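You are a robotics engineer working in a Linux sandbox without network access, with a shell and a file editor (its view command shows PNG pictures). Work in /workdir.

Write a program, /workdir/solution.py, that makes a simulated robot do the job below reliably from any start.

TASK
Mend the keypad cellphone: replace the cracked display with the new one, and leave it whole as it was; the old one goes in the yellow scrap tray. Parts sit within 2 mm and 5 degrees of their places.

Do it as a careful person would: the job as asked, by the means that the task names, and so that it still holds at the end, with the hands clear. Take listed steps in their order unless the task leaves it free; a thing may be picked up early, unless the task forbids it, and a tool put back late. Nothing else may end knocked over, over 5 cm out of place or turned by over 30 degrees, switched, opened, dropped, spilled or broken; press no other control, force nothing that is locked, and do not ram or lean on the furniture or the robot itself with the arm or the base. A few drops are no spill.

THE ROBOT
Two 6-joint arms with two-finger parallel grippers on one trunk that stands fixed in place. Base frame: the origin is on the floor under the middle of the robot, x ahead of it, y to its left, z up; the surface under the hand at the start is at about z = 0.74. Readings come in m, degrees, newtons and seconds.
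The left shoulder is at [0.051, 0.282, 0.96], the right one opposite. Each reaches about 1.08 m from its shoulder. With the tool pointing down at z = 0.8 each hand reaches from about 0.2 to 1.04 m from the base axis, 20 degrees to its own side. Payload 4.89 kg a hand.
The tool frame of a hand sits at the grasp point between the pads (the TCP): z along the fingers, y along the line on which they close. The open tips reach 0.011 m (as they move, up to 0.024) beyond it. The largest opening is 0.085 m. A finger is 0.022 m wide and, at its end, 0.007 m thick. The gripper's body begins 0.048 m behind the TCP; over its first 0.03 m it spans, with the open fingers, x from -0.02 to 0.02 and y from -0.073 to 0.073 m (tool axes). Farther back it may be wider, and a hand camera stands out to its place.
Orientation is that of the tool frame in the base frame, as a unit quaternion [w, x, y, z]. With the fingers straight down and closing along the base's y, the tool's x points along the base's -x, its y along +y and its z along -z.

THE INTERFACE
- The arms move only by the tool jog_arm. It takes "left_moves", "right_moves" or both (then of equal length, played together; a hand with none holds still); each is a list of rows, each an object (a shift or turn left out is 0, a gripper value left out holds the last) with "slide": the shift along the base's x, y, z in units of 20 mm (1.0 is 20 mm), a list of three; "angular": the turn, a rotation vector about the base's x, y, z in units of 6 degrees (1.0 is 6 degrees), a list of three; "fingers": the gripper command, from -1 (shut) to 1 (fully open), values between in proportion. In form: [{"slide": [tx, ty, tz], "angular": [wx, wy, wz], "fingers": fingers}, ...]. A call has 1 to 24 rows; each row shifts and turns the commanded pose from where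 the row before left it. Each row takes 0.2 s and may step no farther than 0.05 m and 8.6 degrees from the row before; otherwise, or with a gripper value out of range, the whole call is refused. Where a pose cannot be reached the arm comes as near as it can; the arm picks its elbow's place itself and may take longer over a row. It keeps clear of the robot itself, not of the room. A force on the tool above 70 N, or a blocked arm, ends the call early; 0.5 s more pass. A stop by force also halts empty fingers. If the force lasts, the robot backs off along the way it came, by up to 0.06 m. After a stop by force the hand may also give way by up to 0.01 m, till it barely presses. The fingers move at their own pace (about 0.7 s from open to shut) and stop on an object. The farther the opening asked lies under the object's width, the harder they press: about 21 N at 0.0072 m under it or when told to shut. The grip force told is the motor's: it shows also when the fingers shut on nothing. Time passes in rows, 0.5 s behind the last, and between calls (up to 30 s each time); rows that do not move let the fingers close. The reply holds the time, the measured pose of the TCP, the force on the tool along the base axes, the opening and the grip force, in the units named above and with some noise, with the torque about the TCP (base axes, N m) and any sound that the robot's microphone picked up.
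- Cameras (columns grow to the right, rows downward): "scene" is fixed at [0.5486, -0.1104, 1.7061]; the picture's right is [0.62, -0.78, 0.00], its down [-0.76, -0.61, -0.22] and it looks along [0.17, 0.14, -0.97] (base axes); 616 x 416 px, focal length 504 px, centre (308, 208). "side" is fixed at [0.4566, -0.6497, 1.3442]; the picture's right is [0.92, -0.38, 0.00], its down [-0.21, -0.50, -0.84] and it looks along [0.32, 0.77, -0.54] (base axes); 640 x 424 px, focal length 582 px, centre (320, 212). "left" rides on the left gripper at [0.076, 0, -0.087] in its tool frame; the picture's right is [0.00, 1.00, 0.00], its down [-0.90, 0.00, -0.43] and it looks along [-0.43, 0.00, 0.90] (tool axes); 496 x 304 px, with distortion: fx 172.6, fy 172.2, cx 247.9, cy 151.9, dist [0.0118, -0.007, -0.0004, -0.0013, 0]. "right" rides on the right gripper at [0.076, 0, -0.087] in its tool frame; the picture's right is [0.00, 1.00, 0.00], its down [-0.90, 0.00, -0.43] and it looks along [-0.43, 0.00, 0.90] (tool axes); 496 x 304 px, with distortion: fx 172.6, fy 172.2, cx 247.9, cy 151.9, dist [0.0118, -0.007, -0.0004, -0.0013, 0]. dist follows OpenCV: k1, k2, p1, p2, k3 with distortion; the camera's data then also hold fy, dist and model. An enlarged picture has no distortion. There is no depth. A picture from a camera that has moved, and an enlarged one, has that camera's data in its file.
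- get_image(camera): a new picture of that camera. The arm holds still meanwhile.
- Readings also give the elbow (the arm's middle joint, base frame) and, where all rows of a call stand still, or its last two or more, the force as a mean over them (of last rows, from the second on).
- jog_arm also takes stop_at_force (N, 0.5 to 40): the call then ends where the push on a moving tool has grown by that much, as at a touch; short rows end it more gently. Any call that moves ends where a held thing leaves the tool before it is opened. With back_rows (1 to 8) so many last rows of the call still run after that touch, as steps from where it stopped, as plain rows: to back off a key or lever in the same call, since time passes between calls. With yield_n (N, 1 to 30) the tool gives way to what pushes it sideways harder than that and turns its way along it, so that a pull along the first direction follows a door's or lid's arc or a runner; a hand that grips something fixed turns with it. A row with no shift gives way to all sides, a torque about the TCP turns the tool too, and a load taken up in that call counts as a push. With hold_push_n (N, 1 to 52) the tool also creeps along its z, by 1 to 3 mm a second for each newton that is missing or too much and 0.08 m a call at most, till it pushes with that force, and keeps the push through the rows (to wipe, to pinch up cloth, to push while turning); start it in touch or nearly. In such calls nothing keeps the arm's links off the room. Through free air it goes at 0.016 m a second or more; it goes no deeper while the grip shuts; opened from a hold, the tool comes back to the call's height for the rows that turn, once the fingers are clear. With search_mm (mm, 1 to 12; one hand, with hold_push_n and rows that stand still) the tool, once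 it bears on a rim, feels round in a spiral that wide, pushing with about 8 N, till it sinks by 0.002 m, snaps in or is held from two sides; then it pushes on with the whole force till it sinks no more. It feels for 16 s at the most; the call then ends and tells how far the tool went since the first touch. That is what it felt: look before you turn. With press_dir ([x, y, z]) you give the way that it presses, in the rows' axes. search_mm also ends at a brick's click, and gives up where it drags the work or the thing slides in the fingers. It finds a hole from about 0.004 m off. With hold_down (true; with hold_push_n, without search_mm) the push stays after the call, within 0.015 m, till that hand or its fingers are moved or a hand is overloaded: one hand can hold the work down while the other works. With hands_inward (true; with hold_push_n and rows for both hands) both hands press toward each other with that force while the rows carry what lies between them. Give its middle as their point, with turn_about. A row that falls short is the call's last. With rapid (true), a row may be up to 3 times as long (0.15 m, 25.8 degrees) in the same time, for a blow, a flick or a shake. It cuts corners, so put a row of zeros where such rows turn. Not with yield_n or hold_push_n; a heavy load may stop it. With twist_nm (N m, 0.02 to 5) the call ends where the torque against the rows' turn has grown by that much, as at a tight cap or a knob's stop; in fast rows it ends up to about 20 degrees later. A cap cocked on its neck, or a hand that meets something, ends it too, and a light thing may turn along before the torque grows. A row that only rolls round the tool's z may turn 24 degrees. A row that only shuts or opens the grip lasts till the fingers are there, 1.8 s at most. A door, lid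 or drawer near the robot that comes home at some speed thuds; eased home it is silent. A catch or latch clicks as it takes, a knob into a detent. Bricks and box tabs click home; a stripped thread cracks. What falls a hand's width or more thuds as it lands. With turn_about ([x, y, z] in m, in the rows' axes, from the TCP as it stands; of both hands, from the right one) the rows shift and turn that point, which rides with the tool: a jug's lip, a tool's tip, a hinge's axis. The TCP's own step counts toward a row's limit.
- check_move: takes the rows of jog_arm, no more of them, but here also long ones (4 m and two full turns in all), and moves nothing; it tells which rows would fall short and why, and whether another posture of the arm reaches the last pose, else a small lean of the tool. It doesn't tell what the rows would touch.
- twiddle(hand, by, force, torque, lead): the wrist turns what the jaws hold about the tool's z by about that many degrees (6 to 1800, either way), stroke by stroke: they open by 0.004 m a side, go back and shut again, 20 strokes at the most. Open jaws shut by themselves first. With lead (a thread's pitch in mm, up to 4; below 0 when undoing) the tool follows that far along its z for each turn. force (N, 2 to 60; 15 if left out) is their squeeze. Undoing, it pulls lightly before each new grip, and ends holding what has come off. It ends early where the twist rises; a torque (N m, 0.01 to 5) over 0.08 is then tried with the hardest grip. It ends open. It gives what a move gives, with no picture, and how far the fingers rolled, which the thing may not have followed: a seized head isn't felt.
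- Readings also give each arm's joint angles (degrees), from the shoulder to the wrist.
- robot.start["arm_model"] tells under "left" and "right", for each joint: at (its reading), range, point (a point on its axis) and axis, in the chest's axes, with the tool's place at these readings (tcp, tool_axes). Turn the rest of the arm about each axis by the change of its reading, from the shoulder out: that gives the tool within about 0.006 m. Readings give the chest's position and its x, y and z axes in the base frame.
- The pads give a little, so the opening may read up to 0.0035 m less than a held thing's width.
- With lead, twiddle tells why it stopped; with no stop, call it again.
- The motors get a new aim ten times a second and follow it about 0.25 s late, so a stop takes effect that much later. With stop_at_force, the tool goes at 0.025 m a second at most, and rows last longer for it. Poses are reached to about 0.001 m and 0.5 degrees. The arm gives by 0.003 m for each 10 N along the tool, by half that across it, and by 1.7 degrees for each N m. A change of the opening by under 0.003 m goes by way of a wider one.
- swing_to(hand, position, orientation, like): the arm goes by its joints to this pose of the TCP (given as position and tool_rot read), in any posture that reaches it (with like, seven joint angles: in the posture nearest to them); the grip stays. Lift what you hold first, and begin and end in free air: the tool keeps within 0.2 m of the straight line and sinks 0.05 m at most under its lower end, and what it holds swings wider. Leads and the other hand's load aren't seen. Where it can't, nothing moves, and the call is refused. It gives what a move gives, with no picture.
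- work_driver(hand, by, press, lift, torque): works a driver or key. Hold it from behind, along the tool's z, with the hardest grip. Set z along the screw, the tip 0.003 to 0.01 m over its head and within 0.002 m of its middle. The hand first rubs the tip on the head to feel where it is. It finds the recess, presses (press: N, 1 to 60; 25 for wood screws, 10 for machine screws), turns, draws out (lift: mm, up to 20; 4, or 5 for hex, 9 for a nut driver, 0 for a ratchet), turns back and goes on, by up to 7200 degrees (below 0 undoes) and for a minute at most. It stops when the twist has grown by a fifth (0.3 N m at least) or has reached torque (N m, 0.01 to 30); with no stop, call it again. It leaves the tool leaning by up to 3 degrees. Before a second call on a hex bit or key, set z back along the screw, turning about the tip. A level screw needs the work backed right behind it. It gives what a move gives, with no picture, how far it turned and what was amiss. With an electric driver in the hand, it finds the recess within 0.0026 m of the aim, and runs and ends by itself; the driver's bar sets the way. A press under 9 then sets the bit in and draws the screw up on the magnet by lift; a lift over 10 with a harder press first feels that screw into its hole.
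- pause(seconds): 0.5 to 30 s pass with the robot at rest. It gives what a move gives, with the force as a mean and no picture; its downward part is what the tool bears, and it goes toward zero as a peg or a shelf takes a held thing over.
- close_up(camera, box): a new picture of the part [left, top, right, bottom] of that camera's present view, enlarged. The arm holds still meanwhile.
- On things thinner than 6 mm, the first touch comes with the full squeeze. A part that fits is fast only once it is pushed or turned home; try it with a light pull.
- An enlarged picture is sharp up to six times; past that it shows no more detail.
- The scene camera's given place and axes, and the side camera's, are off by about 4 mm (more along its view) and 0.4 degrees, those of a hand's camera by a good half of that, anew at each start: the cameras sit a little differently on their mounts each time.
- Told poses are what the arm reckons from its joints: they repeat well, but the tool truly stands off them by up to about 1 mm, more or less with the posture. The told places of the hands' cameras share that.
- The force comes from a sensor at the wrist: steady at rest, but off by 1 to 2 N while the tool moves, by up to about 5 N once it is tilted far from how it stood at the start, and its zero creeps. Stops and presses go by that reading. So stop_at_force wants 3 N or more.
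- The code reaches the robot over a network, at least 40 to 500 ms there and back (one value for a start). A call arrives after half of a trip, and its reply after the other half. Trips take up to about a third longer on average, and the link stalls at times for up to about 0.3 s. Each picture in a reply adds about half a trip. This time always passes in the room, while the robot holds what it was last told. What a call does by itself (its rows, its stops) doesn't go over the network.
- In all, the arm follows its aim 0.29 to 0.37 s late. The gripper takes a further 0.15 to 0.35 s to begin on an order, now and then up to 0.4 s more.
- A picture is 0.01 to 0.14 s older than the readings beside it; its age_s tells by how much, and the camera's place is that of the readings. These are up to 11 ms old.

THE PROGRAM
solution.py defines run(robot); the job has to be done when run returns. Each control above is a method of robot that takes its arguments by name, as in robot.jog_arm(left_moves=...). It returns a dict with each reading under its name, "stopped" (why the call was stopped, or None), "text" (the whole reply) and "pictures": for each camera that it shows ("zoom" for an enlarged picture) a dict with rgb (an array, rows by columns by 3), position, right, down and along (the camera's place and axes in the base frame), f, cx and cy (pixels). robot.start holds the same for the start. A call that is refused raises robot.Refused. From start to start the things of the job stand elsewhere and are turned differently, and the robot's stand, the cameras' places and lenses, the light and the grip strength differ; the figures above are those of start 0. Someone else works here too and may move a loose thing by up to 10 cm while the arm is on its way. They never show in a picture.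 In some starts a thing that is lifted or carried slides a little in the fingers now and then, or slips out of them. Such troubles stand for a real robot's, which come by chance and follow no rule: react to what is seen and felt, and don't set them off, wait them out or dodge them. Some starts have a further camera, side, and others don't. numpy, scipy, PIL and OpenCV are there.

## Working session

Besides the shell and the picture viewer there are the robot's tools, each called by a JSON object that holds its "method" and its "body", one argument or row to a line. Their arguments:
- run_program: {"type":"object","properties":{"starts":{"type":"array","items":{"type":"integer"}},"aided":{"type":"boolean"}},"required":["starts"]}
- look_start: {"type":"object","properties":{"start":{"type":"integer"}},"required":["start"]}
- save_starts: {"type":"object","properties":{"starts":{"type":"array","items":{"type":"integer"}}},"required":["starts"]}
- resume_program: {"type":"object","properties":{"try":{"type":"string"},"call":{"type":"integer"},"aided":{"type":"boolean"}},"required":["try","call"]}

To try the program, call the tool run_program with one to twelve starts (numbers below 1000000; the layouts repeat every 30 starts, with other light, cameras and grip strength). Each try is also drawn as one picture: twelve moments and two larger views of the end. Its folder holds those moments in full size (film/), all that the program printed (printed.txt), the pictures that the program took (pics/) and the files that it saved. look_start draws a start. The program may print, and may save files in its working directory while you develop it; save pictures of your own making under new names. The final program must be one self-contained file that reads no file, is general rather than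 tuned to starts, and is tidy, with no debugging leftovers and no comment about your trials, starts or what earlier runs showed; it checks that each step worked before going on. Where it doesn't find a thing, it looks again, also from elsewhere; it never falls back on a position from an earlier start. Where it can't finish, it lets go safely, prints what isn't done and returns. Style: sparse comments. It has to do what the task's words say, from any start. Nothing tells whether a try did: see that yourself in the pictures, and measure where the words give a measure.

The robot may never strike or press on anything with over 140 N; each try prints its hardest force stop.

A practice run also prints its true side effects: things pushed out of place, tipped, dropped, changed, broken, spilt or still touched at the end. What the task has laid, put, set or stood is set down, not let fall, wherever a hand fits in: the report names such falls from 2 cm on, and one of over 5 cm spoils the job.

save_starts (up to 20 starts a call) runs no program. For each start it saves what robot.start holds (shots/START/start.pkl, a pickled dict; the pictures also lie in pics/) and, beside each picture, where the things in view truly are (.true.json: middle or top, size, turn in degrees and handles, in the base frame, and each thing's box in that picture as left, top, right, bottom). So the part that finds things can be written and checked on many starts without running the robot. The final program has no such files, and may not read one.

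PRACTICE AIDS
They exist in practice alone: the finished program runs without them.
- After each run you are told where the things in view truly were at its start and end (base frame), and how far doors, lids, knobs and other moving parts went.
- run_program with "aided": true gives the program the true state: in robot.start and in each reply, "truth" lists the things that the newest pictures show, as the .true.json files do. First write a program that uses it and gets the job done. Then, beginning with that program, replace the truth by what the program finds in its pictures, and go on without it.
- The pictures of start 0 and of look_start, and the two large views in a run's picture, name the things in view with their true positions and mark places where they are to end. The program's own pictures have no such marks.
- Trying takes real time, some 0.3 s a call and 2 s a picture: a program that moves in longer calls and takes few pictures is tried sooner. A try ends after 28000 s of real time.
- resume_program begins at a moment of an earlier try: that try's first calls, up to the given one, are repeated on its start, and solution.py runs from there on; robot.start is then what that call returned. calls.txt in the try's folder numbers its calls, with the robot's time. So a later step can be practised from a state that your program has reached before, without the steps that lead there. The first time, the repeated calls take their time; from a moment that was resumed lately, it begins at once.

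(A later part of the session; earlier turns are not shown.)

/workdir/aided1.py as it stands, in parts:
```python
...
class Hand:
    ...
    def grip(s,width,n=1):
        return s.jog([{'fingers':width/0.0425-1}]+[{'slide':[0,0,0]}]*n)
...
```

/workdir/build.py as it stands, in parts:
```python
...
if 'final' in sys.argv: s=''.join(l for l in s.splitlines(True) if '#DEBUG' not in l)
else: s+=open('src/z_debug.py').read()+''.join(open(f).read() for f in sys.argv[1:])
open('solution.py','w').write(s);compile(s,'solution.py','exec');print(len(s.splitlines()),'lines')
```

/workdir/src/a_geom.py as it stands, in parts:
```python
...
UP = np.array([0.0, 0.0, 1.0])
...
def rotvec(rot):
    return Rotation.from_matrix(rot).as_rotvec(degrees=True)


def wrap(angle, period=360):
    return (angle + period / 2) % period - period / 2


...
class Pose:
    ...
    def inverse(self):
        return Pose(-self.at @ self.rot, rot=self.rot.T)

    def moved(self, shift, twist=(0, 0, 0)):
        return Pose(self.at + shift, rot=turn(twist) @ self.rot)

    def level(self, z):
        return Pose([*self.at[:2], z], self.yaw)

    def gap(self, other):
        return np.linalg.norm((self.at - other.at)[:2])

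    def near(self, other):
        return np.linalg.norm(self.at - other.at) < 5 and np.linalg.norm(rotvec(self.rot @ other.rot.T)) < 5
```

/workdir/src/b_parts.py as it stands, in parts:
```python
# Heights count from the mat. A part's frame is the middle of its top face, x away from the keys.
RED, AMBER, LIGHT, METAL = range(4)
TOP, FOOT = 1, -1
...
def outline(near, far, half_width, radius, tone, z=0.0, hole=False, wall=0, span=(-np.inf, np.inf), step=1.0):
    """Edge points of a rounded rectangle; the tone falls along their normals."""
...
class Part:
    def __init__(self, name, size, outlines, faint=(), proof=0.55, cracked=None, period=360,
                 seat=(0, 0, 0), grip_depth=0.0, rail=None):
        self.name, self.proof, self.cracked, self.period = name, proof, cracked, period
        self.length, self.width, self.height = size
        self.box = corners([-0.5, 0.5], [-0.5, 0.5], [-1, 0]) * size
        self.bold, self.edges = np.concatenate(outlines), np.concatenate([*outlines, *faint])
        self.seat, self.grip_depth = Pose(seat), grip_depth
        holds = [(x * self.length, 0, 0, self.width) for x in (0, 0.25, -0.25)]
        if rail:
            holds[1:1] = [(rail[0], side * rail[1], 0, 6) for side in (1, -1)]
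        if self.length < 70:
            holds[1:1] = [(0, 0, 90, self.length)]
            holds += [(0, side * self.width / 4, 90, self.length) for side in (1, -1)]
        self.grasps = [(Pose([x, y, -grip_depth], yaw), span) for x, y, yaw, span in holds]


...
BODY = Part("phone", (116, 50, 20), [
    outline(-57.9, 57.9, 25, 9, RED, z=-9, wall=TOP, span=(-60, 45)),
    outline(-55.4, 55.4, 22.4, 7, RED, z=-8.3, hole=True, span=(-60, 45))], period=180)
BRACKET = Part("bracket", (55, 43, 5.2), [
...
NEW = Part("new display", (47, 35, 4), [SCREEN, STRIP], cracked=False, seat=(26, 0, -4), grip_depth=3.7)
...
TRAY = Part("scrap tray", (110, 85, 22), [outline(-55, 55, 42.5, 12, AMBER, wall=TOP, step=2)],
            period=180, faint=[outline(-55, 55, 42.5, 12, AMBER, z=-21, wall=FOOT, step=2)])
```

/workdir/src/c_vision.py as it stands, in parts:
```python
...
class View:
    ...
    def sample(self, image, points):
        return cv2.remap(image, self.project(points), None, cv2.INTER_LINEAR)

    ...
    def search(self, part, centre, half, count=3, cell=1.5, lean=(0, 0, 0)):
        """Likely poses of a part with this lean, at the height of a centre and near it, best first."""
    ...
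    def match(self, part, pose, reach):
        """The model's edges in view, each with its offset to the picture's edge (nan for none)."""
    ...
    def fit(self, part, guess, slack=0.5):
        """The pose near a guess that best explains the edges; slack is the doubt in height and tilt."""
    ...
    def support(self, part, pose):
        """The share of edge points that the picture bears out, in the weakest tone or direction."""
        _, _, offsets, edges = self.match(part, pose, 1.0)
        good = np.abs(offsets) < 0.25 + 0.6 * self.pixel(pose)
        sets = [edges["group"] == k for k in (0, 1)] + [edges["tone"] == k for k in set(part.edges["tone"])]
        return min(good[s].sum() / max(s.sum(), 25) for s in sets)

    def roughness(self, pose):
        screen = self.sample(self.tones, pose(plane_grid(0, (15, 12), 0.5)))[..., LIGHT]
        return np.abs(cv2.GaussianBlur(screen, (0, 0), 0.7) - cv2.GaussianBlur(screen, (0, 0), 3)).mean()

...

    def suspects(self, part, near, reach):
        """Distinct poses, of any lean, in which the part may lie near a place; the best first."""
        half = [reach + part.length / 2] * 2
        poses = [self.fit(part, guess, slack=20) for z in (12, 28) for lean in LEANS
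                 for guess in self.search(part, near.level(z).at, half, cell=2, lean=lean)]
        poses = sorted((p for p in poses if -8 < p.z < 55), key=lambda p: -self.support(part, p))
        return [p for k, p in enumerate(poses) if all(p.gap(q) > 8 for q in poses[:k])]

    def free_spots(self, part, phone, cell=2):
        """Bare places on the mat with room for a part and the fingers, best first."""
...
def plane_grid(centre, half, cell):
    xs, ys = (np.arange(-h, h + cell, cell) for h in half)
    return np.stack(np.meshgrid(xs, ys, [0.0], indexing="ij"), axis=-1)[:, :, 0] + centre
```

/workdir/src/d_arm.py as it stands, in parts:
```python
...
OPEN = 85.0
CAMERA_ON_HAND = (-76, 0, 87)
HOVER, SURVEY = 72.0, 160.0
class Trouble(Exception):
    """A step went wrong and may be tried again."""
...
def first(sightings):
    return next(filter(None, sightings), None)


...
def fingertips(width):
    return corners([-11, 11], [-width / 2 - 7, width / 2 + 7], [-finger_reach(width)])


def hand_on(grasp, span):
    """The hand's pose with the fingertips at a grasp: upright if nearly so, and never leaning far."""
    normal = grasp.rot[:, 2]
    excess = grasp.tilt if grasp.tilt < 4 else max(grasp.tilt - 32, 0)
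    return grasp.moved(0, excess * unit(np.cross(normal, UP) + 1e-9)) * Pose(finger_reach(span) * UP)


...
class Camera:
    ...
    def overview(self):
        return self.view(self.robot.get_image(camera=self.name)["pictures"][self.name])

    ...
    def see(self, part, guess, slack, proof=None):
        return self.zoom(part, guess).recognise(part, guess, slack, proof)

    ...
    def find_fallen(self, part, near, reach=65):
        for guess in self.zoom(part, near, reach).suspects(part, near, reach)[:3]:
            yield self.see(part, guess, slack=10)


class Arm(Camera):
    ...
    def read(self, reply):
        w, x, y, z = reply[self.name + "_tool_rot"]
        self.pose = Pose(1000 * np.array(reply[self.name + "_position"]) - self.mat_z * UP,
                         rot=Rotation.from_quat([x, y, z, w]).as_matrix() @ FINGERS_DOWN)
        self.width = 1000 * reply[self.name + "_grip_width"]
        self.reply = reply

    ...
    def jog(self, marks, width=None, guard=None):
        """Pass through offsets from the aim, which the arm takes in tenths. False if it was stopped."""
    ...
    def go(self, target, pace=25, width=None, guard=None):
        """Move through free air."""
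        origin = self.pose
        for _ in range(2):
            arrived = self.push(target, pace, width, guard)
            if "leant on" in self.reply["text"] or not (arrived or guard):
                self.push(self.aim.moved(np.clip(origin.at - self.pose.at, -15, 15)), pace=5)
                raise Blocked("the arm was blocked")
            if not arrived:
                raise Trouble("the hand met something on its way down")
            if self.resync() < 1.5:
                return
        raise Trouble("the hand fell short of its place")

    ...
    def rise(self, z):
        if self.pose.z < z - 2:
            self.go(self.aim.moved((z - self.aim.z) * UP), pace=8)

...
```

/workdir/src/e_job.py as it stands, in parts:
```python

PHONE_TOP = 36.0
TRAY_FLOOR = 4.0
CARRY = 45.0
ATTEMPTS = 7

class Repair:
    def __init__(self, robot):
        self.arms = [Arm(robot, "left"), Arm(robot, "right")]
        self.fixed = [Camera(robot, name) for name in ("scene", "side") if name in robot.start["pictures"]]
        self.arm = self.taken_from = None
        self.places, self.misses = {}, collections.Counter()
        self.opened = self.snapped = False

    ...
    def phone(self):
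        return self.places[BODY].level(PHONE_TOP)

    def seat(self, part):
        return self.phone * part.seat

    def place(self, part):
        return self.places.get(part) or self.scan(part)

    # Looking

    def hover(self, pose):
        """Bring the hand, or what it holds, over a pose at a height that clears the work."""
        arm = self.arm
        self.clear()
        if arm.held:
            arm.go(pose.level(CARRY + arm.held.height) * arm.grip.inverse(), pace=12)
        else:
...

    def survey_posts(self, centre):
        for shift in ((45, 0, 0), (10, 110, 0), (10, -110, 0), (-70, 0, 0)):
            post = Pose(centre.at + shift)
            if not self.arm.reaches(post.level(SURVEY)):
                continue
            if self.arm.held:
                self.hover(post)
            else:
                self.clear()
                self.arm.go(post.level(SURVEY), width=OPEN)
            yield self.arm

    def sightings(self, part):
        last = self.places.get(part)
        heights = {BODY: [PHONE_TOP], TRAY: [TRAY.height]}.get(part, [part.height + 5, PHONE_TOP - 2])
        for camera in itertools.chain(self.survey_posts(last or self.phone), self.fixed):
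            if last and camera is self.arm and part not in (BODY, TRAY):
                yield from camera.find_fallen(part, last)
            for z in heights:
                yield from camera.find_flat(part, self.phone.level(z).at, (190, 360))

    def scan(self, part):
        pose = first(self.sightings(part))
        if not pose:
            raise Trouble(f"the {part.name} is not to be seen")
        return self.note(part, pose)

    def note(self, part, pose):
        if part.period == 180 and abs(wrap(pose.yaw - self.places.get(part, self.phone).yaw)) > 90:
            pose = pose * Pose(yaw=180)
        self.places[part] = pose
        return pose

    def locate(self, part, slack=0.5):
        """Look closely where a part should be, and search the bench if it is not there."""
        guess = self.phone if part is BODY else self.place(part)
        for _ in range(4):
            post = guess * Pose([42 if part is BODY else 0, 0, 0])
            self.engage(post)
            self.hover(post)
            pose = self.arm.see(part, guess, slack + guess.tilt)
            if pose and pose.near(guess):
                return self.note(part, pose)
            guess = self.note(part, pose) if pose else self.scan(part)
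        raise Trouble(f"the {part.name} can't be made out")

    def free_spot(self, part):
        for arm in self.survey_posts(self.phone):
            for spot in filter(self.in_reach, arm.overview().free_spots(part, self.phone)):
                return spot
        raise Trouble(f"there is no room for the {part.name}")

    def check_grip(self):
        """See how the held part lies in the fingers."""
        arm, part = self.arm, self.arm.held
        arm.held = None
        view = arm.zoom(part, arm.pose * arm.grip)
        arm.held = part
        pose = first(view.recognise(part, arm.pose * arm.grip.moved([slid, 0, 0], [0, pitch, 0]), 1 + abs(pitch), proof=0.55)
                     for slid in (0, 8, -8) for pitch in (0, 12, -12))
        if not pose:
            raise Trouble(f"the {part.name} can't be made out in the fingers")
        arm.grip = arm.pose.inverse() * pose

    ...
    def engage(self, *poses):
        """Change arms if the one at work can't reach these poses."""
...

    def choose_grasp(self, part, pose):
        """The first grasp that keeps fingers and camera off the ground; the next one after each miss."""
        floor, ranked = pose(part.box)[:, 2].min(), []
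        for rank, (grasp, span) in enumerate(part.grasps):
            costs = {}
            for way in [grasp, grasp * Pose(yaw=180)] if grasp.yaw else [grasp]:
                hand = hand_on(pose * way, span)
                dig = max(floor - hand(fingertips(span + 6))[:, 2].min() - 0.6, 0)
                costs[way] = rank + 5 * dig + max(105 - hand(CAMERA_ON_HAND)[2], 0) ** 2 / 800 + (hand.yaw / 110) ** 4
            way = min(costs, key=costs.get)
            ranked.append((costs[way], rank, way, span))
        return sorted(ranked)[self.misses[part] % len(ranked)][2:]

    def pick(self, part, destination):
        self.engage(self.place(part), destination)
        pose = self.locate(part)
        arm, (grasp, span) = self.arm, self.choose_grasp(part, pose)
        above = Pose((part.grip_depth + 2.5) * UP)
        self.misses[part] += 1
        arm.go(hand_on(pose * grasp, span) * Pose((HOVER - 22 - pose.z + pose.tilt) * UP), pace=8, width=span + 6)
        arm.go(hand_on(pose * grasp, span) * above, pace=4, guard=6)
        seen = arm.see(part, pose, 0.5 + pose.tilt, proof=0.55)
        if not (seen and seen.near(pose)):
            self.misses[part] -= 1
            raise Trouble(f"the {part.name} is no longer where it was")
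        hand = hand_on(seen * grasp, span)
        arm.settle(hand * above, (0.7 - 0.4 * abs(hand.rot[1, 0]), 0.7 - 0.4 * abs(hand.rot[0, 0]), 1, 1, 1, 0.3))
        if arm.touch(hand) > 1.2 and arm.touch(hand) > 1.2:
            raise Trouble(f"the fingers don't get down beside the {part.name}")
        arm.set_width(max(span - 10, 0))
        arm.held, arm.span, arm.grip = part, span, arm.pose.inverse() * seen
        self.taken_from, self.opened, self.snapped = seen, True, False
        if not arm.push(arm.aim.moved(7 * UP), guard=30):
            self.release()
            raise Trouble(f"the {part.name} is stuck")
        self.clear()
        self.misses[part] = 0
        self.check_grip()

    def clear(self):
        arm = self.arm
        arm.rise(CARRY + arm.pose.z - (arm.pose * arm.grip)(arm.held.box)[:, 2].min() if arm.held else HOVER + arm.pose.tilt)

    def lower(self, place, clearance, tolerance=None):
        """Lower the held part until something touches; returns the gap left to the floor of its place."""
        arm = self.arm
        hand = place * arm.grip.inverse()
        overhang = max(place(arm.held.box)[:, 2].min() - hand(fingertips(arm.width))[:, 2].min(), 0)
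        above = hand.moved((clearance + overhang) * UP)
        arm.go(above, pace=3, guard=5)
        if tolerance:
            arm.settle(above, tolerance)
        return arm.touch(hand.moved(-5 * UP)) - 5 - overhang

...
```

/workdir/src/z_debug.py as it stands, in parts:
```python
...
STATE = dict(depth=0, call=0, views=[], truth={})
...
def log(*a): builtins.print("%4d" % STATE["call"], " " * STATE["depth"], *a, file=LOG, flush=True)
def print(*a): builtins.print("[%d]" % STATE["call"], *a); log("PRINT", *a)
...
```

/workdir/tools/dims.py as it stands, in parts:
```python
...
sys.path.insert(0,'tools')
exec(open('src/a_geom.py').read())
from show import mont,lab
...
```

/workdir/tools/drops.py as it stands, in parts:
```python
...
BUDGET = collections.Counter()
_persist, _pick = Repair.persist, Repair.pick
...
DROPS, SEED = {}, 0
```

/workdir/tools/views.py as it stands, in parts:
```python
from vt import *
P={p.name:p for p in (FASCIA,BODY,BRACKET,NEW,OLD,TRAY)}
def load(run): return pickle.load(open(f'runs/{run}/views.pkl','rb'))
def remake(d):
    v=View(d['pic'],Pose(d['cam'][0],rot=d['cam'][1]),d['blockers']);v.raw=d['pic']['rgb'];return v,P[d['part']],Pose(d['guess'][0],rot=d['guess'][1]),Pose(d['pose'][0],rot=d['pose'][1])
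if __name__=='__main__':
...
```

```bash
cd /workdir; cat > tools/drp.py <<'EOF'
import sys,re
for run in sys.argv[1:]:
    L=open(f'runs/{run}/log.txt').read().split('\n');print('==',run)
    for i,l in enumerate(L):
        if 'DROP' in l:
            print(re.sub(' +',' ',l)[:70],'=>',' | '.join(re.sub(' +',' ',x)[5:] for x in L[i+1:i+6] if 'TRUE' in x))
        elif 'PRINT' in l and 'not in the fingers' not in l: print('    ',re.sub(' +',' ',l)[:110])
        elif 'choose_grasp ->' in l and not re.search(r'<\[ 0\. +0\. .*r\[0\. 0\. 0\.\]',l): print('    ',re.sub(' +',' ',l)[:110])
EOF
python3 tools/drp.py 020_start{2,5,8,11} | uniq -f2; awk '$1>=277 && $1<=356' runs/020_start8/log.txt | grep -v "   \. " | cut -c1-150
```

```text
== 020_start2
 48 DROP fascia <[ -0.18 -11.61 17.96] r[-0.12 -0.21 18.5 ]> => RUE phone fascia [0.755, 0.063, 0.785] 19.0 4
 110 DROP bracket <[ 5.34 -25.15 13.91] r[ -0.2 -0.12 -12.92]> => TRUE display bracket [0.754, 0.042, 0.773] 3.0 40
      132 choose_grasp -> (<[ 0. 0. -4.6] r[ -0. -0. -90.]>, 55)
 174 DROP cracked display <[ 22.98 -22.66 12.89] r[-0.3 -0.09 0.35]> => TRUE cracked display [0.779, 0.018, 0.756] 181.0 154
      251 PRINT Trouble: the cracked display is not to be seen.
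      328 PRINT Stopped: not found twice.
      329 PRINT Not done: put the cracked display in the tray; fit the new display; refit the bracket; refit the fa
== 020_start5
 47 DROP fascia <[ 0.2 -34.05 18.64] r[-0.07 -0.12 -0.57]> => RUE phone fascia [0.755, -0.073, 0.763] 0.0 30
      74 PRINT Trouble: there is no room for the fascia.
      204 PRINT Not done: take the fascia off; take the bracket off; put the cracked display in the tray; fit the n
== 020_start8
 47 DROP fascia <[ 0.05 -71.63 18.33] r[-0.36 0.19 14.96]> => RUE phone fascia [0.705, -0.097, 0.757] 13.0 11
      71 PRINT Trouble: there is no room for the fascia.
 129 DROP bracket <[ 25.93 -39.03 14. ] r[-0.11 0.13 16.76]> => TRUE display bracket [0.734, -0.072, 0.76] 5.0 0
      153 PRINT Trouble: the hand met something on its way down.
      167 choose_grasp -> (<[ 0. 0. -4.6] r[ -0. -0. -90.]>, 55)
 210 DROP cracked display <[ 19.16 -48.76 12.95] r[-0.02 0.02 16.8 ]> => TRUE cracked display [0.724, -0.072, 0.759] 14.0 0
      222 PRINT Trouble: the hand met something on its way down.
      231 choose_grasp -> (<[ 0. 0. -4.] r[ -0. -0. -90.]>, 47)
 276 DROP new display <[25.15 26.55 12.59] r[ -0.01 0.09 -10.87]> => TRUE new display [0.735, 0.031, 0.756] 180.0 150
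      320 choose_grasp -> (<[ 0. 0. -3.7] r[ -0. -0. -90.]>, 47)
      337 PRINT Trouble: the fingers don't get down beside the new display.
      341 choose_grasp -> (<[ 0. 8.75 -3.7 ] r[ 0. 0. 90.]>, 47)
      354 PRINT Trouble: the hand fell short of its place.
      359 choose_grasp -> (<[ 0. -8.75 -3.7 ] r[ 0. 0. 90.]>, 47)
      372 PRINT Trouble: the hand fell short of its place.
      388 choose_grasp -> (<[11.75 0. -3.7 ] r[0. 0. 0.]>, 35)
      402 PRINT Trouble: the new display is no longer where it was.
      408 PRINT Trouble: the hand fell short of its place.
      408 choose_grasp -> (<[11.75 0. -3.7 ] r[0. 0. 0.]>, 35)
      411 PRINT Trouble: the hand fell short of its place.
      414 choose_grasp -> (<[11.75 0. -3.7 ] r[0. 0. 0.]>, 35)
      417 PRINT Trouble: the hand fell short of its place.
      420 choose_grasp -> (<[11.75 0. -3.7 ] r[0. 0. 0.]>, 35)
      423 PRINT Trouble: the hand fell short of its place.
      426 PRINT Not done: fit the new display; refit the bracket; refit the fascia.
== 020_start11
 47 DROP fascia <[-0.08 -6.64 18.09] r[-0.26 0.29 -2.62]> => RUE keypad [0.626, -0.025, 0.778] 0.0 0 | RUE phone fascia [0.655, -0.033, 0.781] -2.0 15
 105 DROP bracket <[ 31.13 113.01 13.57] r[ 0.24 -0.08 1.52]> => TRUE display bracket [0.686, 0.088, 0.753] 1.0 9
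 163 DROP cracked display <[ 23.33 -20.25 13.31] r[ -0.02 0.14 -16.33] => TRUE cracked display [0.677, -0.076, 0.758] 9.0 34
      180 choose_grasp -> (<[ 0. 0. -4.] r[ -0. -0. -90.]>, 47)
      216 PRINT Trouble: the scrap tray can't be made out.
      230 choose_grasp -> (<[ 0. 0. -4.] r[ -0. -0. -90.]>, 47)
 280 DROP new display <[22.47 30.45 12.81] r[-0.29 -0.03 13.98]> => TRUE new display [0.671, 0.006, 0.77] 0.0 44
      288 choose_grasp -> (<[ 0. 0. -3.7] r[ 0. 0. 90.]>, 47)
 353 DROP bracket <[38.47 94.57 14.38] r[-0.13 0.1 -9.94]> => TRUE display bracket [0.695, 0.071, 0.753] -14.0 11
 403 DROP fascia <[ 13.44 -65.39 18.33] r[ 0.45 0.02 15.76]> => TRUE phone fascia [0.67, -0.092, 0.758] 16.0 12
      444 PRINT The phone is mended.
 277   TRUE new display [0.735, 0.031, 0.756] 180.0 150
 277  PRINT Trouble: the new display is not in the fingers.
 277  let_go
 278  is_seated new display
 278   locate new display
 281    view 47 new display NO support 0.05 <[732.51  -0.31  19.34] r[-0.42  5.7  -0.16]>
 281    scan new display
 285     view 48 new display NO support 0.57 <[671.1  -26.77  32.32] r[22.46 -8.27 86.91]>
 286     view 49 new display NO support 0.43 <[677.33  -8.77  44.42] r[-39.36   0.24   1.25]>
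 287     view 50 new display NO support 0.31 <[781.92 -26.54   5.02] r[ 35.61   5.02 174.9 ]>
 289     view 51 new display NO support 0.00 <[ 667.08 -128.68   -2.13] r[  0.43  -1.66 179.68]>
 290     view 52 new display NO support 0.03 <[ 739.94 -267.65    9.06] r[ -0.13  -1.52 179.68]>
 291     view 53 new display NO support 0.51 <[682.62 -29.02   8.73] r[ 3.23 -0.66 89.99]>
 293     view 54 new display NO support 0.22 <[ 732.69 -239.06   34.27] r[  3.52 -10.   176.33]>
 294     view 55 new display NO support 0.46 <[731.34 -18.76  36.97] r[-0.16 -1.3   0.1 ]>
 295     view 56 new display NO support 0.00 <[ 673.99 -105.46   56.83] r[ -0.26  -0.13 -90.14]>
 299     view 57 new display NO support 0.53 <[758.58 -25.46  46.77] r[-20.27  48.44 -24.82]>
 300     view 58 new display NO support 0.48 <[720.07  -0.78  63.37] r[-33.82 -46.54   8.26]>
 301     view 59 new display NO support 0.00 <[671.54 -39.39   3.84] r[-30.83  27.13  -6.1 ]>
 303     view 60 new display NO support 0.00 <[ 667.45 -131.83   -1.83] r[  0.    -1.24 179.92]>
 304     view 61 new display NO support 0.00 <[ 737.41 -188.81    9.2 ] r[ 4.44 -1.64  1.85]>
 305     view 62 new display NO support 0.00 <[683.58 -39.31   0.8 ] r[  0.84   6.03 179.88]>
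 307     view 63 new display NO support 0.50 <[726.22 -14.01  48.08] r[-8.6   6.54 -3.4 ]>
 308     view 64 new display NO support 0.00 <[673.74 -10.18  49.06] r[11.1 11.7 -7.1]>
 309     view 65 new display NO support 0.00 <[676.06 -93.26  32.65] r[ 3.76 -3.72 90.06]>
 313     view 66 new display NO support 0.42 <[670.64 -23.56  19.32] r[25.58 21.98  1.65]>
 314     view 67 new display NO support 0.45 <[671.72 -29.72  33.68] r[-16.33  14.88  89.97]>
 315     view 68 new display NO support 0.32 <[684.84 -25.02  28.32] r[  5.54 -49.62  80.93]>
 317     view 69 new display OK support 0.76 <[ 668.33 -125.55   -3.19] r[  0.8   -4.36 179.67]>
 317    scan -> <[ 668.33 -125.55   -3.19] r[  0.8   -4.36 179.67]>
 320    view 70 new display OK support 0.78 <[ 671.14 -125.08   -0.58] r[ -1.07  -0.55 179.85]>
 320   locate -> <[ 671.14 -125.08   -0.58] r[ -1.07  -0.55 179.85]>
 320   seat error new display <[ -61.09 -100.24  -32.58] r[ -1.07  -0.55 179.59]>
 320  is_seated -> False
 320  put_on new display
 320   choose_grasp new display <[ 671.14 -125.08   -0.58] r[ -1.07  -0.55 179.85]>
 320   choose_grasp -> (<[ 0.   0.  -3.7] r[ -0.  -0. -90.]>, 47)
 320   set_aside new display
 321    free_spot new display
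 325    free_spot -> <[ 736.23 -122.54    4.  ] r[0.   0.   0.26]>
 325    pick new display <[ 736.23 -122.54    4.  ] r[0.   0.   0.26]>
 327     locate new display
 330      view 71 new display OK support 0.78 <[ 671.27 -125.08   -0.44] r[ -1.14  -0.48 179.82]>
 330     locate -> <[ 671.27 -125.08   -0.44] r[ -1.14  -0.48 179.82]>
 330     choose_grasp new display <[ 671.27 -125.08   -0.44] r[ -1.14  -0.48 179.82]>
 330     choose_grasp -> (<[ 0.   0.  -3.7] r[ -0.  -0. -90.]>, 47)
 334     view 72 new display OK support 0.78 <[ 668.26 -121.97    1.31] r[  0.62  -0.74 179.99]>
 334     settle <[ 668.23 -121.94   25.11] r[ 0.    0.   89.99]> (np.float64(0.30000000193486365), np.float64(0.6999606567567415), 1, 1, 1, 0.3)
 335      TRUE display bracket [0.667, -0.124, 0.749] 0.0 0
 337     TRUE new display [0.735, 0.031, 0.756] 180.0 151
 337     TRUE display bracket [0.667, -0.124, 0.749] 0.0 1
 337  PRINT Trouble: the fingers don't get down beside the new display.
 337  let_go
 338   TRUE display bracket [0.667, -0.124, 0.749] 0.0 0
 338  is_seated new display
 338   locate new display
 341    view 73 new display OK support 0.78 <[ 670.81 -124.6    -0.51] r[   1.09    0.42 -179.93]>
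 341   locate -> <[ 670.81 -124.6    -0.51] r[   1.09    0.42 -179.93]>
 341   seat error new display <[-61.43 -99.76 -32.51] r[ -1.1   -0.42 179.8 ]>
 341  is_seated -> False
 341  put_on new display
 341   choose_grasp new display <[ 670.81 -124.6    -0.51] r[   1.09    0.42 -179.93]>
 341   choose_grasp -> (<[ 0.    8.75 -3.7 ] r[ 0.  0. 90.]>, 47)
 341   set_aside new display
 342    free_spot new display
 346    free_spot -> <[ 736.23 -122.54    4.  ] r[0.   0.   0.26]>
 346    pick new display <[ 736.23 -122.54    4.  ] r[0.   0.   0.26]>
 348     locate new display
 351      view 74 new display OK support 0.78 <[ 670.78 -124.57   -0.48] r[   1.04    0.26 -179.92]>
 351     locate -> <[ 670.78 -124.57   -0.48] r[   1.04    0.26 -179.92]>
 351     choose_grasp new display <[ 670.78 -124.57   -0.48] r[   1.04    0.26 -179.92]>
 351     choose_grasp -> (<[ 0.    8.75 -3.7 ] r[ 0.  0. 90.]>, 47)
 354  PRINT Trouble: the hand fell short of its place.
 354  let_go
 356  is_seated new display
 356   locate new display
```

```bash
cd /workdir && awk '($1>=349 && $1<=356) || ($1>=396 && $1<=412)' runs/020_start8/log.txt | cut -c1-330;  awk '$1>=190 && $1<=222' runs/020_start11/log.txt | grep -v "   \. "| cut -c1-170; python3 tools/views.py 3 0.6 020_start8:47,69 020_start11:30,31,32 020_start2:30
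```

```text
 350         . r 458.4 [ 670.5 -124.6  818.3] [0.11 0.23 0.11] f [-1.4, 0.9, -0.7] w 0.0852 0.0
 351      view 74 new display OK support 0.78 <[ 670.78 -124.57   -0.48] r[   1.04    0.26 -179.92]>
 351     locate -> <[ 670.78 -124.57   -0.48] r[   1.04    0.26 -179.92]>
 351     choose_grasp new display <[ 670.78 -124.57   -0.48] r[   1.04    0.26 -179.92]>
 351     choose_grasp -> (<[ 0.    8.75 -3.7 ] r[ 0.  0. 90.]>, 47)
 352        . r 462.1 [ 671.1 -133.6  814. ] [  0.    -0.13 -89.68] f [-1.0, 1.4, -0.7] w 0.0532 0.1
 353        . r 465.6 [ 671.3 -133.9  771.3] [ -0.13   0.   -89.68] f [-1.3, 0.7, 3.7] w 0.0536 1.4
 354        . r 466.8 [ 670.9 -133.8  771. ] [ -0.25   0.   -89.59] f [-1.9, -1.0, 5.6] w 0.054 1.5
 354  PRINT Trouble: the hand fell short of its place.
 354  let_go
 355      . r 469.1 [ 670.5 -133.2  815.2] [ -0.13  -0.13 -89.68] f [-1.6, 0.5, -0.6] w 0.0532 0.0
 356      . r 470.3 [ 670.5 -133.5  818.3] [ -0.13  -0.13 -89.68] f [-1.7, 1.3, -0.3] w 0.0532 0.1
 356  is_seated new display
 356   locate new display
 397         . r 516.9 [ 671.6 -124.5  818.2] [-0.11  0.    0.23] f [-1.2, 0.7, 0.0] w 0.0852 0.0
 398      view 80 new display OK support 0.78 <[ 671.35 -124.59   -0.59] r[   0.97    0.17 -179.85]>
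 398     locate -> <[ 671.35 -124.59   -0.59] r[   0.97    0.17 -179.85]>
 398     choose_grasp new display <[ 671.35 -124.59   -0.59] r[   0.97    0.17 -179.85]>
 398     choose_grasp -> (<[11.75  0.   -3.7 ] r[0. 0. 0.]>, 35)
 399        . r 522.8 [ 659.7 -125.2  815.8] [   0.18    0.18 -179.77] f [-0.7, 0.8, -0.6] w 0.0408 0.1
 400        . r 526.2 [ 660.5 -124.6  772.4] [   0.18    0.18 -179.89] f [-1.9, 0.6, 2.6] w 0.0416 1.8
 401        . r 527.5 [ 660.2 -124.7  771.7] [   0.36    0.18 -179.77] f [1.0, 1.3, 3.9] w 0.042 2.1
 402     view 81 new display NO support 0.00 <[ 665.62 -124.9     1.03] r[  -2.44    0.22 -179.71]>
 402  PRINT Trouble: the new display is no longer where it was.
 402  let_go
 403      . r 530.1 [ 659.2 -125.   816.4] [   0.18    0.18 -179.89] f [-1.0, 0.2, -1.5] w 0.0408 0.0
 403   TRUE keypad [0.676, -0.025, 0.778] 0.0 0
 403   TRUE display bracket [0.666, -0.125, 0.749] 0.0 0
 404      . r 531.3 [ 659.3 -124.9  817.8] [   0.18    0.18 -179.89] f [-0.8, 0.2, -1.3] w 0.0408 0.0
 404  is_seated new display
 404   locate new display
 406       . r 536.5 [ 659.1 -124.8  976.1] [   0.18    0.18 -179.89] f [-1.5, 0.2, -1.2] w 0.0408 0.1
 407       . r 537.7 [ 643.9 -133.2  979.3] [  -0.17   -0.51 -170.36] f [-0.6, 0.6, -0.6] w 0.0408 0.0 right hand out of reach, approached as far as the arm can: row 2 (row 2: joint 6 at its end (1 is at the shoulder); short by 0.011 m and 6.0 degrees)
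 408       . r 538.8 [ 643.4 -132.8  979.5] [  -0.17   -0.51 -170.36] f [-1.3, 0.9, -0.6] w 0.0408 0.0 right hand out of reach, approached as far as the arm can: row 1 (row 1: joint 6 at its end (1 is at the shoulder); short by 0.014 m and 8.0 degrees)
 408  PRINT Trouble: the hand fell short of its place.
 408  let_go
 408  put_on new display
 408   choose_grasp new display <[ 671.35 -124.59   -0.59] r[   0.97    0.17 -179.85]>
 408   choose_grasp -> (<[11.75  0.   -3.7 ] r[0. 0. 0.]>, 35)
 408   set_aside new display
 410       . r 540.0 [ 642.3 -132.1  980.3] [  -0.17   -0.51 -170.36] f [-0.9, 0.6, -0.6] w 0.0408 0.1 right hand out of reach, approached as far as the arm can: row 1 (row 1: joint 6 at its end (1 is at the shoulder); short by 0.014 m and 8.0 degrees)
 411       . r 541.0 [ 641.4 -131.6  980.6] [  -0.17   -0.51 -170.36] f [-0.5, 0.4, -0.4] w 0.0408 0.0 right hand out of reach, approached as far as the arm can: row 1 (row 1: joint 6 at its end (1 is at the shoulder); short by 0.014 m and 8.0 degrees)
 411  PRINT Trouble: the hand fell short of its place.
 411  let_go
 411  is_seated new display
 411   locate new display
 190    TRUE cracked display [0.655, -0.23, 0.793] 1.0 0
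 191    view 35 scrap tray NO support 0.51 <[ 654.66 -229.34   21.23] r[ 0.3  -0.19  0.1 ]>
 191    scan scrap tray
 193     TRUE cracked display [0.7, -0.23, 0.793] 0.0 0
 195     view 36 scrap tray OK support 0.68 <[ 653.82 -229.37   26.09] r[ 0.32 -6.15 -0.2 ]>
 195    scan -> <[ 653.82 -229.37   26.09] r[ 0.32 -6.15 -0.2 ]>
 197    TRUE cracked display [0.654, -0.229, 0.793] 0.0 0
 198    view 37 scrap tray NO support 0.37 <[ 658.35 -229.96   23.05] r[0.1  9.16 0.12]>
 198    scan scrap tray
 200     TRUE cracked display [0.699, -0.229, 0.792] 0.0 0
 202     view 38 scrap tray OK support 0.87 <[ 654.94 -228.96   21.97] r[-0.04 -0.6   0.18]>
 202    scan -> <[ 654.94 -228.96   21.97] r[-0.04 -0.6   0.18]>
 204    TRUE cracked display [0.655, -0.229, 0.793] 0.0 0
 205    view 39 scrap tray NO support 0.37 <[ 657.22 -230.     22.  ] r[0.17 6.03 0.23]>
 205    scan scrap tray
 207     TRUE cracked display [0.7, -0.229, 0.793] 0.0 0
 209     view 40 scrap tray OK support 0.88 <[ 655.06 -228.95   21.83] r[-0.06 -0.54  0.19]>
 209    scan -> <[ 655.06 -228.95   21.83] r[-0.06 -0.54  0.19]>
 211    TRUE cracked display [0.655, -0.229, 0.793] 0.0 0
 212    TRUE cracked display [0.655, -0.228, 0.793] 0.0 0
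 212    view 41 scrap tray NO support 0.39 <[ 654.54 -231.22   21.17] r[ 0.09 -0.87  0.08]>
 212    scan scrap tray
 214     TRUE cracked display [0.7, -0.229, 0.793] 0.0 0
 216     view 42 scrap tray OK support 0.90 <[ 654.69 -228.81   21.79] r[ 0.05 -0.35  0.1 ]>
 216    scan -> <[ 654.69 -228.81   21.79] r[ 0.05 -0.35  0.1 ]>
 216  PRINT Trouble: the scrap tray can't be made out.
 216  let_go
 217   TRUE cracked display [0.677, -0.077, 0.793] 6.0 0
 217   lower <[676.53 -77.16  14.06] r[33.46 -2.08  6.9 ]> 8
 218    TRUE cracked display [0.677, -0.076, 0.767] 8.0 34
 219    TRUE cracked display [0.677, -0.076, 0.759] 8.0 34
 219   lower -> 0.012660342637879296
 219   release
 222  is_scrapped cracked display
 222   locate cracked display
```

View /workdir/pics/m1.png

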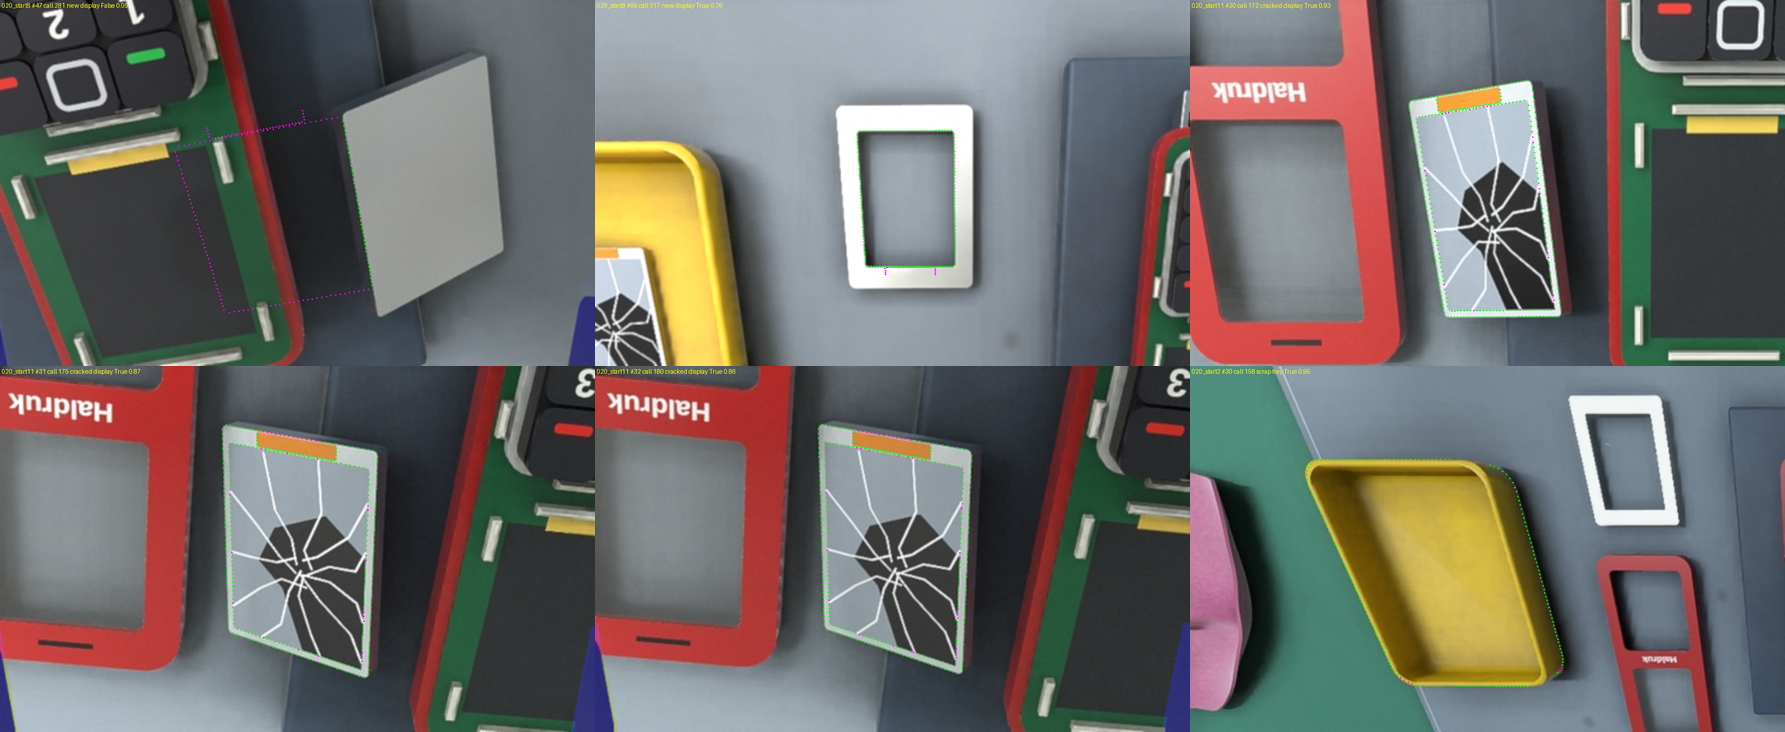

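```bash
cd /workdir && cat > tools/slides.py <<'EOF'
import sys,re,glob,numpy as np
np.set_printoptions(precision=1,suppress=True)
for pat in sys.argv[1:]:
  for f in sorted(glob.glob(f'runs/{pat}*/log.txt')):
    last=None;out=[]
    for l in open(f):
        m=re.match(r' *(\d+) +pick (\D+)<',l)
        if m: part=m[2].strip();last=None
        m=re.match(r' *(\d+) +grip <(.*)>',l)
        if m:
            g=np.array([float(x) for x in re.findall(r'-?\d+\.\d*',m[2])])
            nom={'fascia':-14.4,'bracket':-17.3,'cracked display':-18.9,'new display':-19.1}[part]
            d=g-(last if last is not None else [0,0,nom,0,0,0]);last=g
            if abs(g[5])<45 and (abs(d[:3]).max()>1.0 or abs(d[3:]).max()>1.5): out.append(f'{m[1]} {part} {d}')
    print(f[5:-8],out)
EOF
python3 tools/slides.py 018 019 020; cat > tools/amber.py <<'EOF'
from views import *
import glob
R=[]
for f in sorted(glob.glob('runs/0[12]*/views.pkl')):
    run=f.split('/')[1]
    for k,d in enumerate(load(run)):
        if 'display' in d['part'] and d['ok']:
            v,part,g,p=remake(d);c=v.sample(v.rgb,p(plane_grid((-21.7,0,0),(0.5,6),0.5))).mean((0,1))
            R.append(((c[0]-c[2])/c[0],run,k,part.name,c,v.support(part,p)))
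R.sort(key=lambda r:r[0]);print(len(R))
for r in R[:24]: print('%.2f'%r[0],*r[1:5],'%.2f'%r[5])
EOF
python3 tools/amber.py
```

```text
018_start1 ['187 bracket [-1.6  0.1  0.3  0.2 -3.7 -0. ]']
018_start13 []
019_start30 ['51 fascia [ 0.3  0.5 -4.8 -2.   1.1 -0.3]']
019_start32 ['149 new display [ 0.2  0.1  0.4  2.5 -0.  -0.1]']
019_start35 ['142 new display [ 0.2  0.1  0.4  1.6 -0.1 -0.2]']
019_start37 []
019_start38 []
019_start40 []
019_start41 []
019_start42 []
020_start11 []
020_start2 ['74 fascia [-0.2  0.  -0.7  3.7  0.6  0. ]']
020_start5 []
020_start8 []
135
0.02 020_start8 69 new display [233.09 234.21 228.11] 0.76
0.05 020_start8 72 new display [153.97 155.72 146.46] 0.78
0.05 020_start8 79 new display [195.03 196.93 185.37] 0.78
0.05 020_start8 73 new display [192.48 194.35 182.94] 0.78
0.05 020_start8 77 new display [195.74 197.7  186.04] 0.78
0.05 020_start8 71 new display [194.69 196.62 185.03] 0.78
0.05 020_start8 70 new display [185.63 187.41 176.35] 0.78
0.05 020_start8 74 new display [194.08 195.92 184.39] 0.78
0.05 020_start8 78 new display [190.82 192.55 181.24] 0.78
0.05 020_start8 76 new display [176.91 178.68 168.  ] 0.78
0.05 020_start8 75 new display [186.04 187.83 176.64] 0.78
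0.05 020_start8 80 new display [174.53 176.17 165.65] 0.78
0.66 020_start11 45 cracked display [138.74  89.17  47.17] 0.91
0.66 020_start11 33 cracked display [143.42  91.81  48.44] 0.92
0.69 020_start11 60 new display [157.26 100.37  48.31] 1.00
0.71 018_start1 56 new display [179.42 120.82  51.69] 1.00
0.72 020_start11 31 cracked display [220.51 141.33  61.34] 0.87
0.72 020_start11 44 cracked display [248.26 159.29  68.95] 0.85
0.72 020_start11 32 cracked display [209.22 133.98  57.78] 0.86
0.73 020_start11 43 cracked display [217.19 138.93  59.03] 0.86
0.73 019_start35 16 new display [179.08 120.93  47.83] 1.00
0.74 020_start8 37 cracked display [93.92 56.22 24.83] 0.74
0.74 020_start11 59 new display [189.51 118.26  49.89] 1.00
0.74 018_start13 16 new display [163.52 108.49  43.02] 1.00
```

```bash
cd /workdir && cat > tools/ed.py <<'EOF'
def sub(fn, a, b):
    s=open(fn).read(); assert s.count(a)==1, (fn,a,s.count(a)); open(fn,'w').write(s.replace(a,b))
def swap(fn, a, b, new):
    s=open(fn).read(); i=s.index(a); j=s.index(b,i+1); open(fn,'w').write(s[:i]+new+s[j:])
G='src/a_geom.py';P='src/b_parts.py'; V='src/c_vision.py'; A='src/d_arm.py'; J='src/e_job.py'; D='src/z_debug.py'
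EOF
PYTHONPATH=tools python3 - <<'EOF'
from ed import *
swap(V,'    def roughness(','    def suspects(','''    def roughness(self, pose, half):
        patch = self.sample(self.tones, pose(plane_grid(0, half, 0.5)))[..., LIGHT]
        return np.abs(cv2.GaussianBlur(patch, (0, 0), 0.7) - cv2.GaussianBlur(patch, (0, 0), 3)).mean()

    def face_agrees(self, part, pose):
        if part.cracked is None:
            return True
        red, _, blue = self.sample(self.rgb, pose(plane_grid((-21.7, 0, 0), (0.5, 6), 0.5))).mean(axis=(0, 1))
        return blue < 0.7 * red and part.cracked == (self.roughness(pose, (15, 12)) > 3)

    def recognise(self, part, guess, slack=0.5, proof=None):
        pose = self.fit(part, guess, slack)
        return pose if self.support(part, pose) >= (proof or part.proof) and self.face_agrees(part, pose) else None

''')
sub(A,'''        origin = self.pose
''','''        if abs(target.yaw - self.aim.yaw) > 170:
            self.go(self.aim.moved(0, -self.aim.yaw * UP))
        origin = self.pose
''')
swap(G,'    def near(','return np.linalg.norm(self.at - other.at) < 5','''    def near(self, other):
        ''')
sub(G,'np.linalg.norm(self.at - other.at) < 5 and np.linalg.norm(rotvec(self.rot @ other.rot.T)) < 5','self.gap(other) < 4 and abs(self.z - other.z) < 6 and np.linalg.norm(rotvec(self.rot @ other.rot.T)) < 7')
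sub(J,'CARRY = 45.0\n','RELIEF = [(-78, 78, 50, 11), (-70, 70, 25, 27.5), (-53, -3.5, 22, 37)]  # clamp base, phone, keys\n')
sub(J,'self.places, self.misses = {}, collections.Counter()','self.places, self.spots, self.misses = {}, {}, collections.Counter()')
swap(J,'    # Looking','    def survey_posts','''    def ground(self, points):
        x, y, _ = self.phone.inverse()(points).T
        return np.max([top * ((near < x) & (x < far) & (abs(y) < half)) for near, far, half, top in RELIEF], axis=0).T

    # Moving

    def clear(self, toward=None):
        """Rise until the hand, or the part in it, clears the work; returns that height."""
        arm, part = self.arm, self.arm.held
        if not part:
            arm.rise(HOVER + arm.pose.tilt)
            return HOVER
        pose = arm.pose * arm.grip
        swept = np.linspace(pose(part.bold["point"]), (toward or pose)(part.bold["point"]), 40)
        underside = max(self.ground(swept).max() + 5, PHONE_TOP + part.seat.z + 2.5)
        arm.rise(arm.pose.z + underside - pose(part.box)[:, 2].min())
        return underside + part.height

    def hover(self, pose):
        """Bring the hand, or what it holds, over a pose. Parts enter and leave the phone low, at its side."""
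        arm = self.arm
        if not arm.held:
            arm.go(Pose(pose.level(self.clear()).at, wrap(pose.yaw, 180)), width=OPEN)
            return
        inner, outer = sorted(self.phone.inverse()([arm.pose(arm.grip.at), pose.at]), key=lambda at: abs(at[1]))
        gate = self.phone * Pose([inner[0], 50 * np.sign(outer[1]), 0])
        for stop in [gate, pose] if abs(inner[1]) < 50 < abs(outer[1]) else [pose]:
            arm.go(stop.level(self.clear(stop)) * arm.grip.inverse(), pace=12)

    # Looking

''')
swap(J,'    def locate(','    def check_grip(','''    def locate(self, part, slack=0.5):
        """Look closely where a part should be, and search the bench if it is not there."""
        guess = self.place(part)
        for _ in range(4):
            guess = guess.level(part.top) if part.top else guess
            post = guess.moved([42 if part.top else 0, 0, 0])
            self.engage(post)
            self.hover(post)
            pose = self.arm.see(part, guess, slack + guess.tilt)
            if pose and pose.near(guess):
                return self.note(part, pose)
            guess = self.note(part, pose) if pose else self.scan(part)
        raise Trouble(f"the {part.name} can't be made out")

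    def free_spot(self, part):
        spots = (s for arm in self.survey_posts(self.phone) for s in arm.overview().free_spots(part, self.phone))
        self.spots[part] = first(filter(self.in_reach, spots)) or self.spots.get(part)
        if not self.spots[part]:
            raise Trouble(f"there is no room for the {part.name}")
        return self.spots[part]

''')
sub(J,'''        heights = {BODY: [PHONE_TOP], TRAY: [TRAY.height]}.get(part, [part.height + 5, PHONE_TOP - 2])
''','')
sub(J,'''part not in (BODY, TRAY):
                yield from camera.find_fallen(part, last)
            for z in heights:''','''not part.top:
                yield from camera.find_fallen(part, last)
            for z in [part.top] if part.top else [part.height + 5, PHONE_TOP - 2]:''')
sub(J,'\nPHONE_TOP = 36.0\n','\n')
sub(P,'RED, AMBER, LIGHT','PHONE_TOP = 36.0\nRED, AMBER, LIGHT')
sub(P,'period=360,\n','period=360, top=None,\n')
sub(P,'self.period = name, proof, cracked, period','self.period, self.top = name, proof, cracked, period, top')
sub(P,'span=(-60, 45))], period=180)','span=(-60, 45))], period=180, top=PHONE_TOP)')
sub(P,'period=180, faint=[outline(-55, 55, 42.5, 12, AMBER, z=-21, wall=FOOT, step=2)])','faint=[outline(-55, 55, 42.5, 12, AMBER, z=-21, wall=FOOT, step=2)], period=180, top=22)')
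swap(J,'    def choose_grasp(','    def pick(','''    def choose_grasp(self, part, pose):
        """The plainest grasp that keeps fingers and camera clear; the next best after each miss."""
        floor, ranked = pose(part.box)[:, 2].min(), []
        for rank, (grasp, span) in enumerate(part.grasps):
            costs = {}
            for way in [grasp, grasp * Pose(yaw=180)] if grasp.yaw else [grasp]:
                hand = hand_on(pose * way, span)
                tips = hand(np.vstack([fingertips(span + 6), fingertips(span + 16) + 15 * UP]))
                dig = np.max(np.maximum(self.ground(tips), floor) - tips[:, 2] - 0.6, initial=0)
                if abs(hand.yaw) < 130:
                    costs[way] = rank + 5 * dig + max(105 - hand(CAMERA_ON_HAND)[2], 0) ** 2 / 800 + (hand.yaw / 110) ** 4
            if costs:
                ranked.append((min(costs.values()), rank, min(costs, key=costs.get), span))
        if not ranked:
            raise Trouble(f"the {part.name} is turned too far for the wrist")
        return sorted(ranked)[self.misses[part] % len(ranked)][2:]

''')
swap(J,'''    def clear(self):''','    def lower(','')
sub(A,'if self.pose.z < z - 2:','if self.pose.z < z - 1:')
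EOF
cat > tools/drops2.py <<'EOF'

ATTEMPTS = 14
def pick(self, part, destination):
    _pick(self, part, destination)
    if BUDGET[part] <= 0: return
    BUDGET[part] -= 1
    side = 1 if part is NEW else -1
    self.hover(self.phone * Pose([RNG.choice([26, 42]), side * RNG.uniform(19, 36), 0], RNG.uniform(-8, 8)))
    log("DROP", part.name, self.phone.inverse() * self.arm.pose * self.arm.grip)
    self.arm.jog([np.zeros(6)], self.arm.span + 20)
def persist(self, action, check, part):
    global RNG
    RNG = RNG or np.random.default_rng(int(abs(self.arms[0].pose.at).sum() * 10) + SEED)
    STATE["step"] = STATE.get("step", -1) + 1
    BUDGET[part] = PLAN[STATE["step"]]
    STATE["scans"] = 0
    return _persist(self, action, check, part)
Repair.persist, Repair.pick = persist, pick
PLAN = [0, 0, 0, 2, 3, 2, 0]
EOF
python3 build.py tools/drops.py tools/drops2.py
```

```text
966 lines
```

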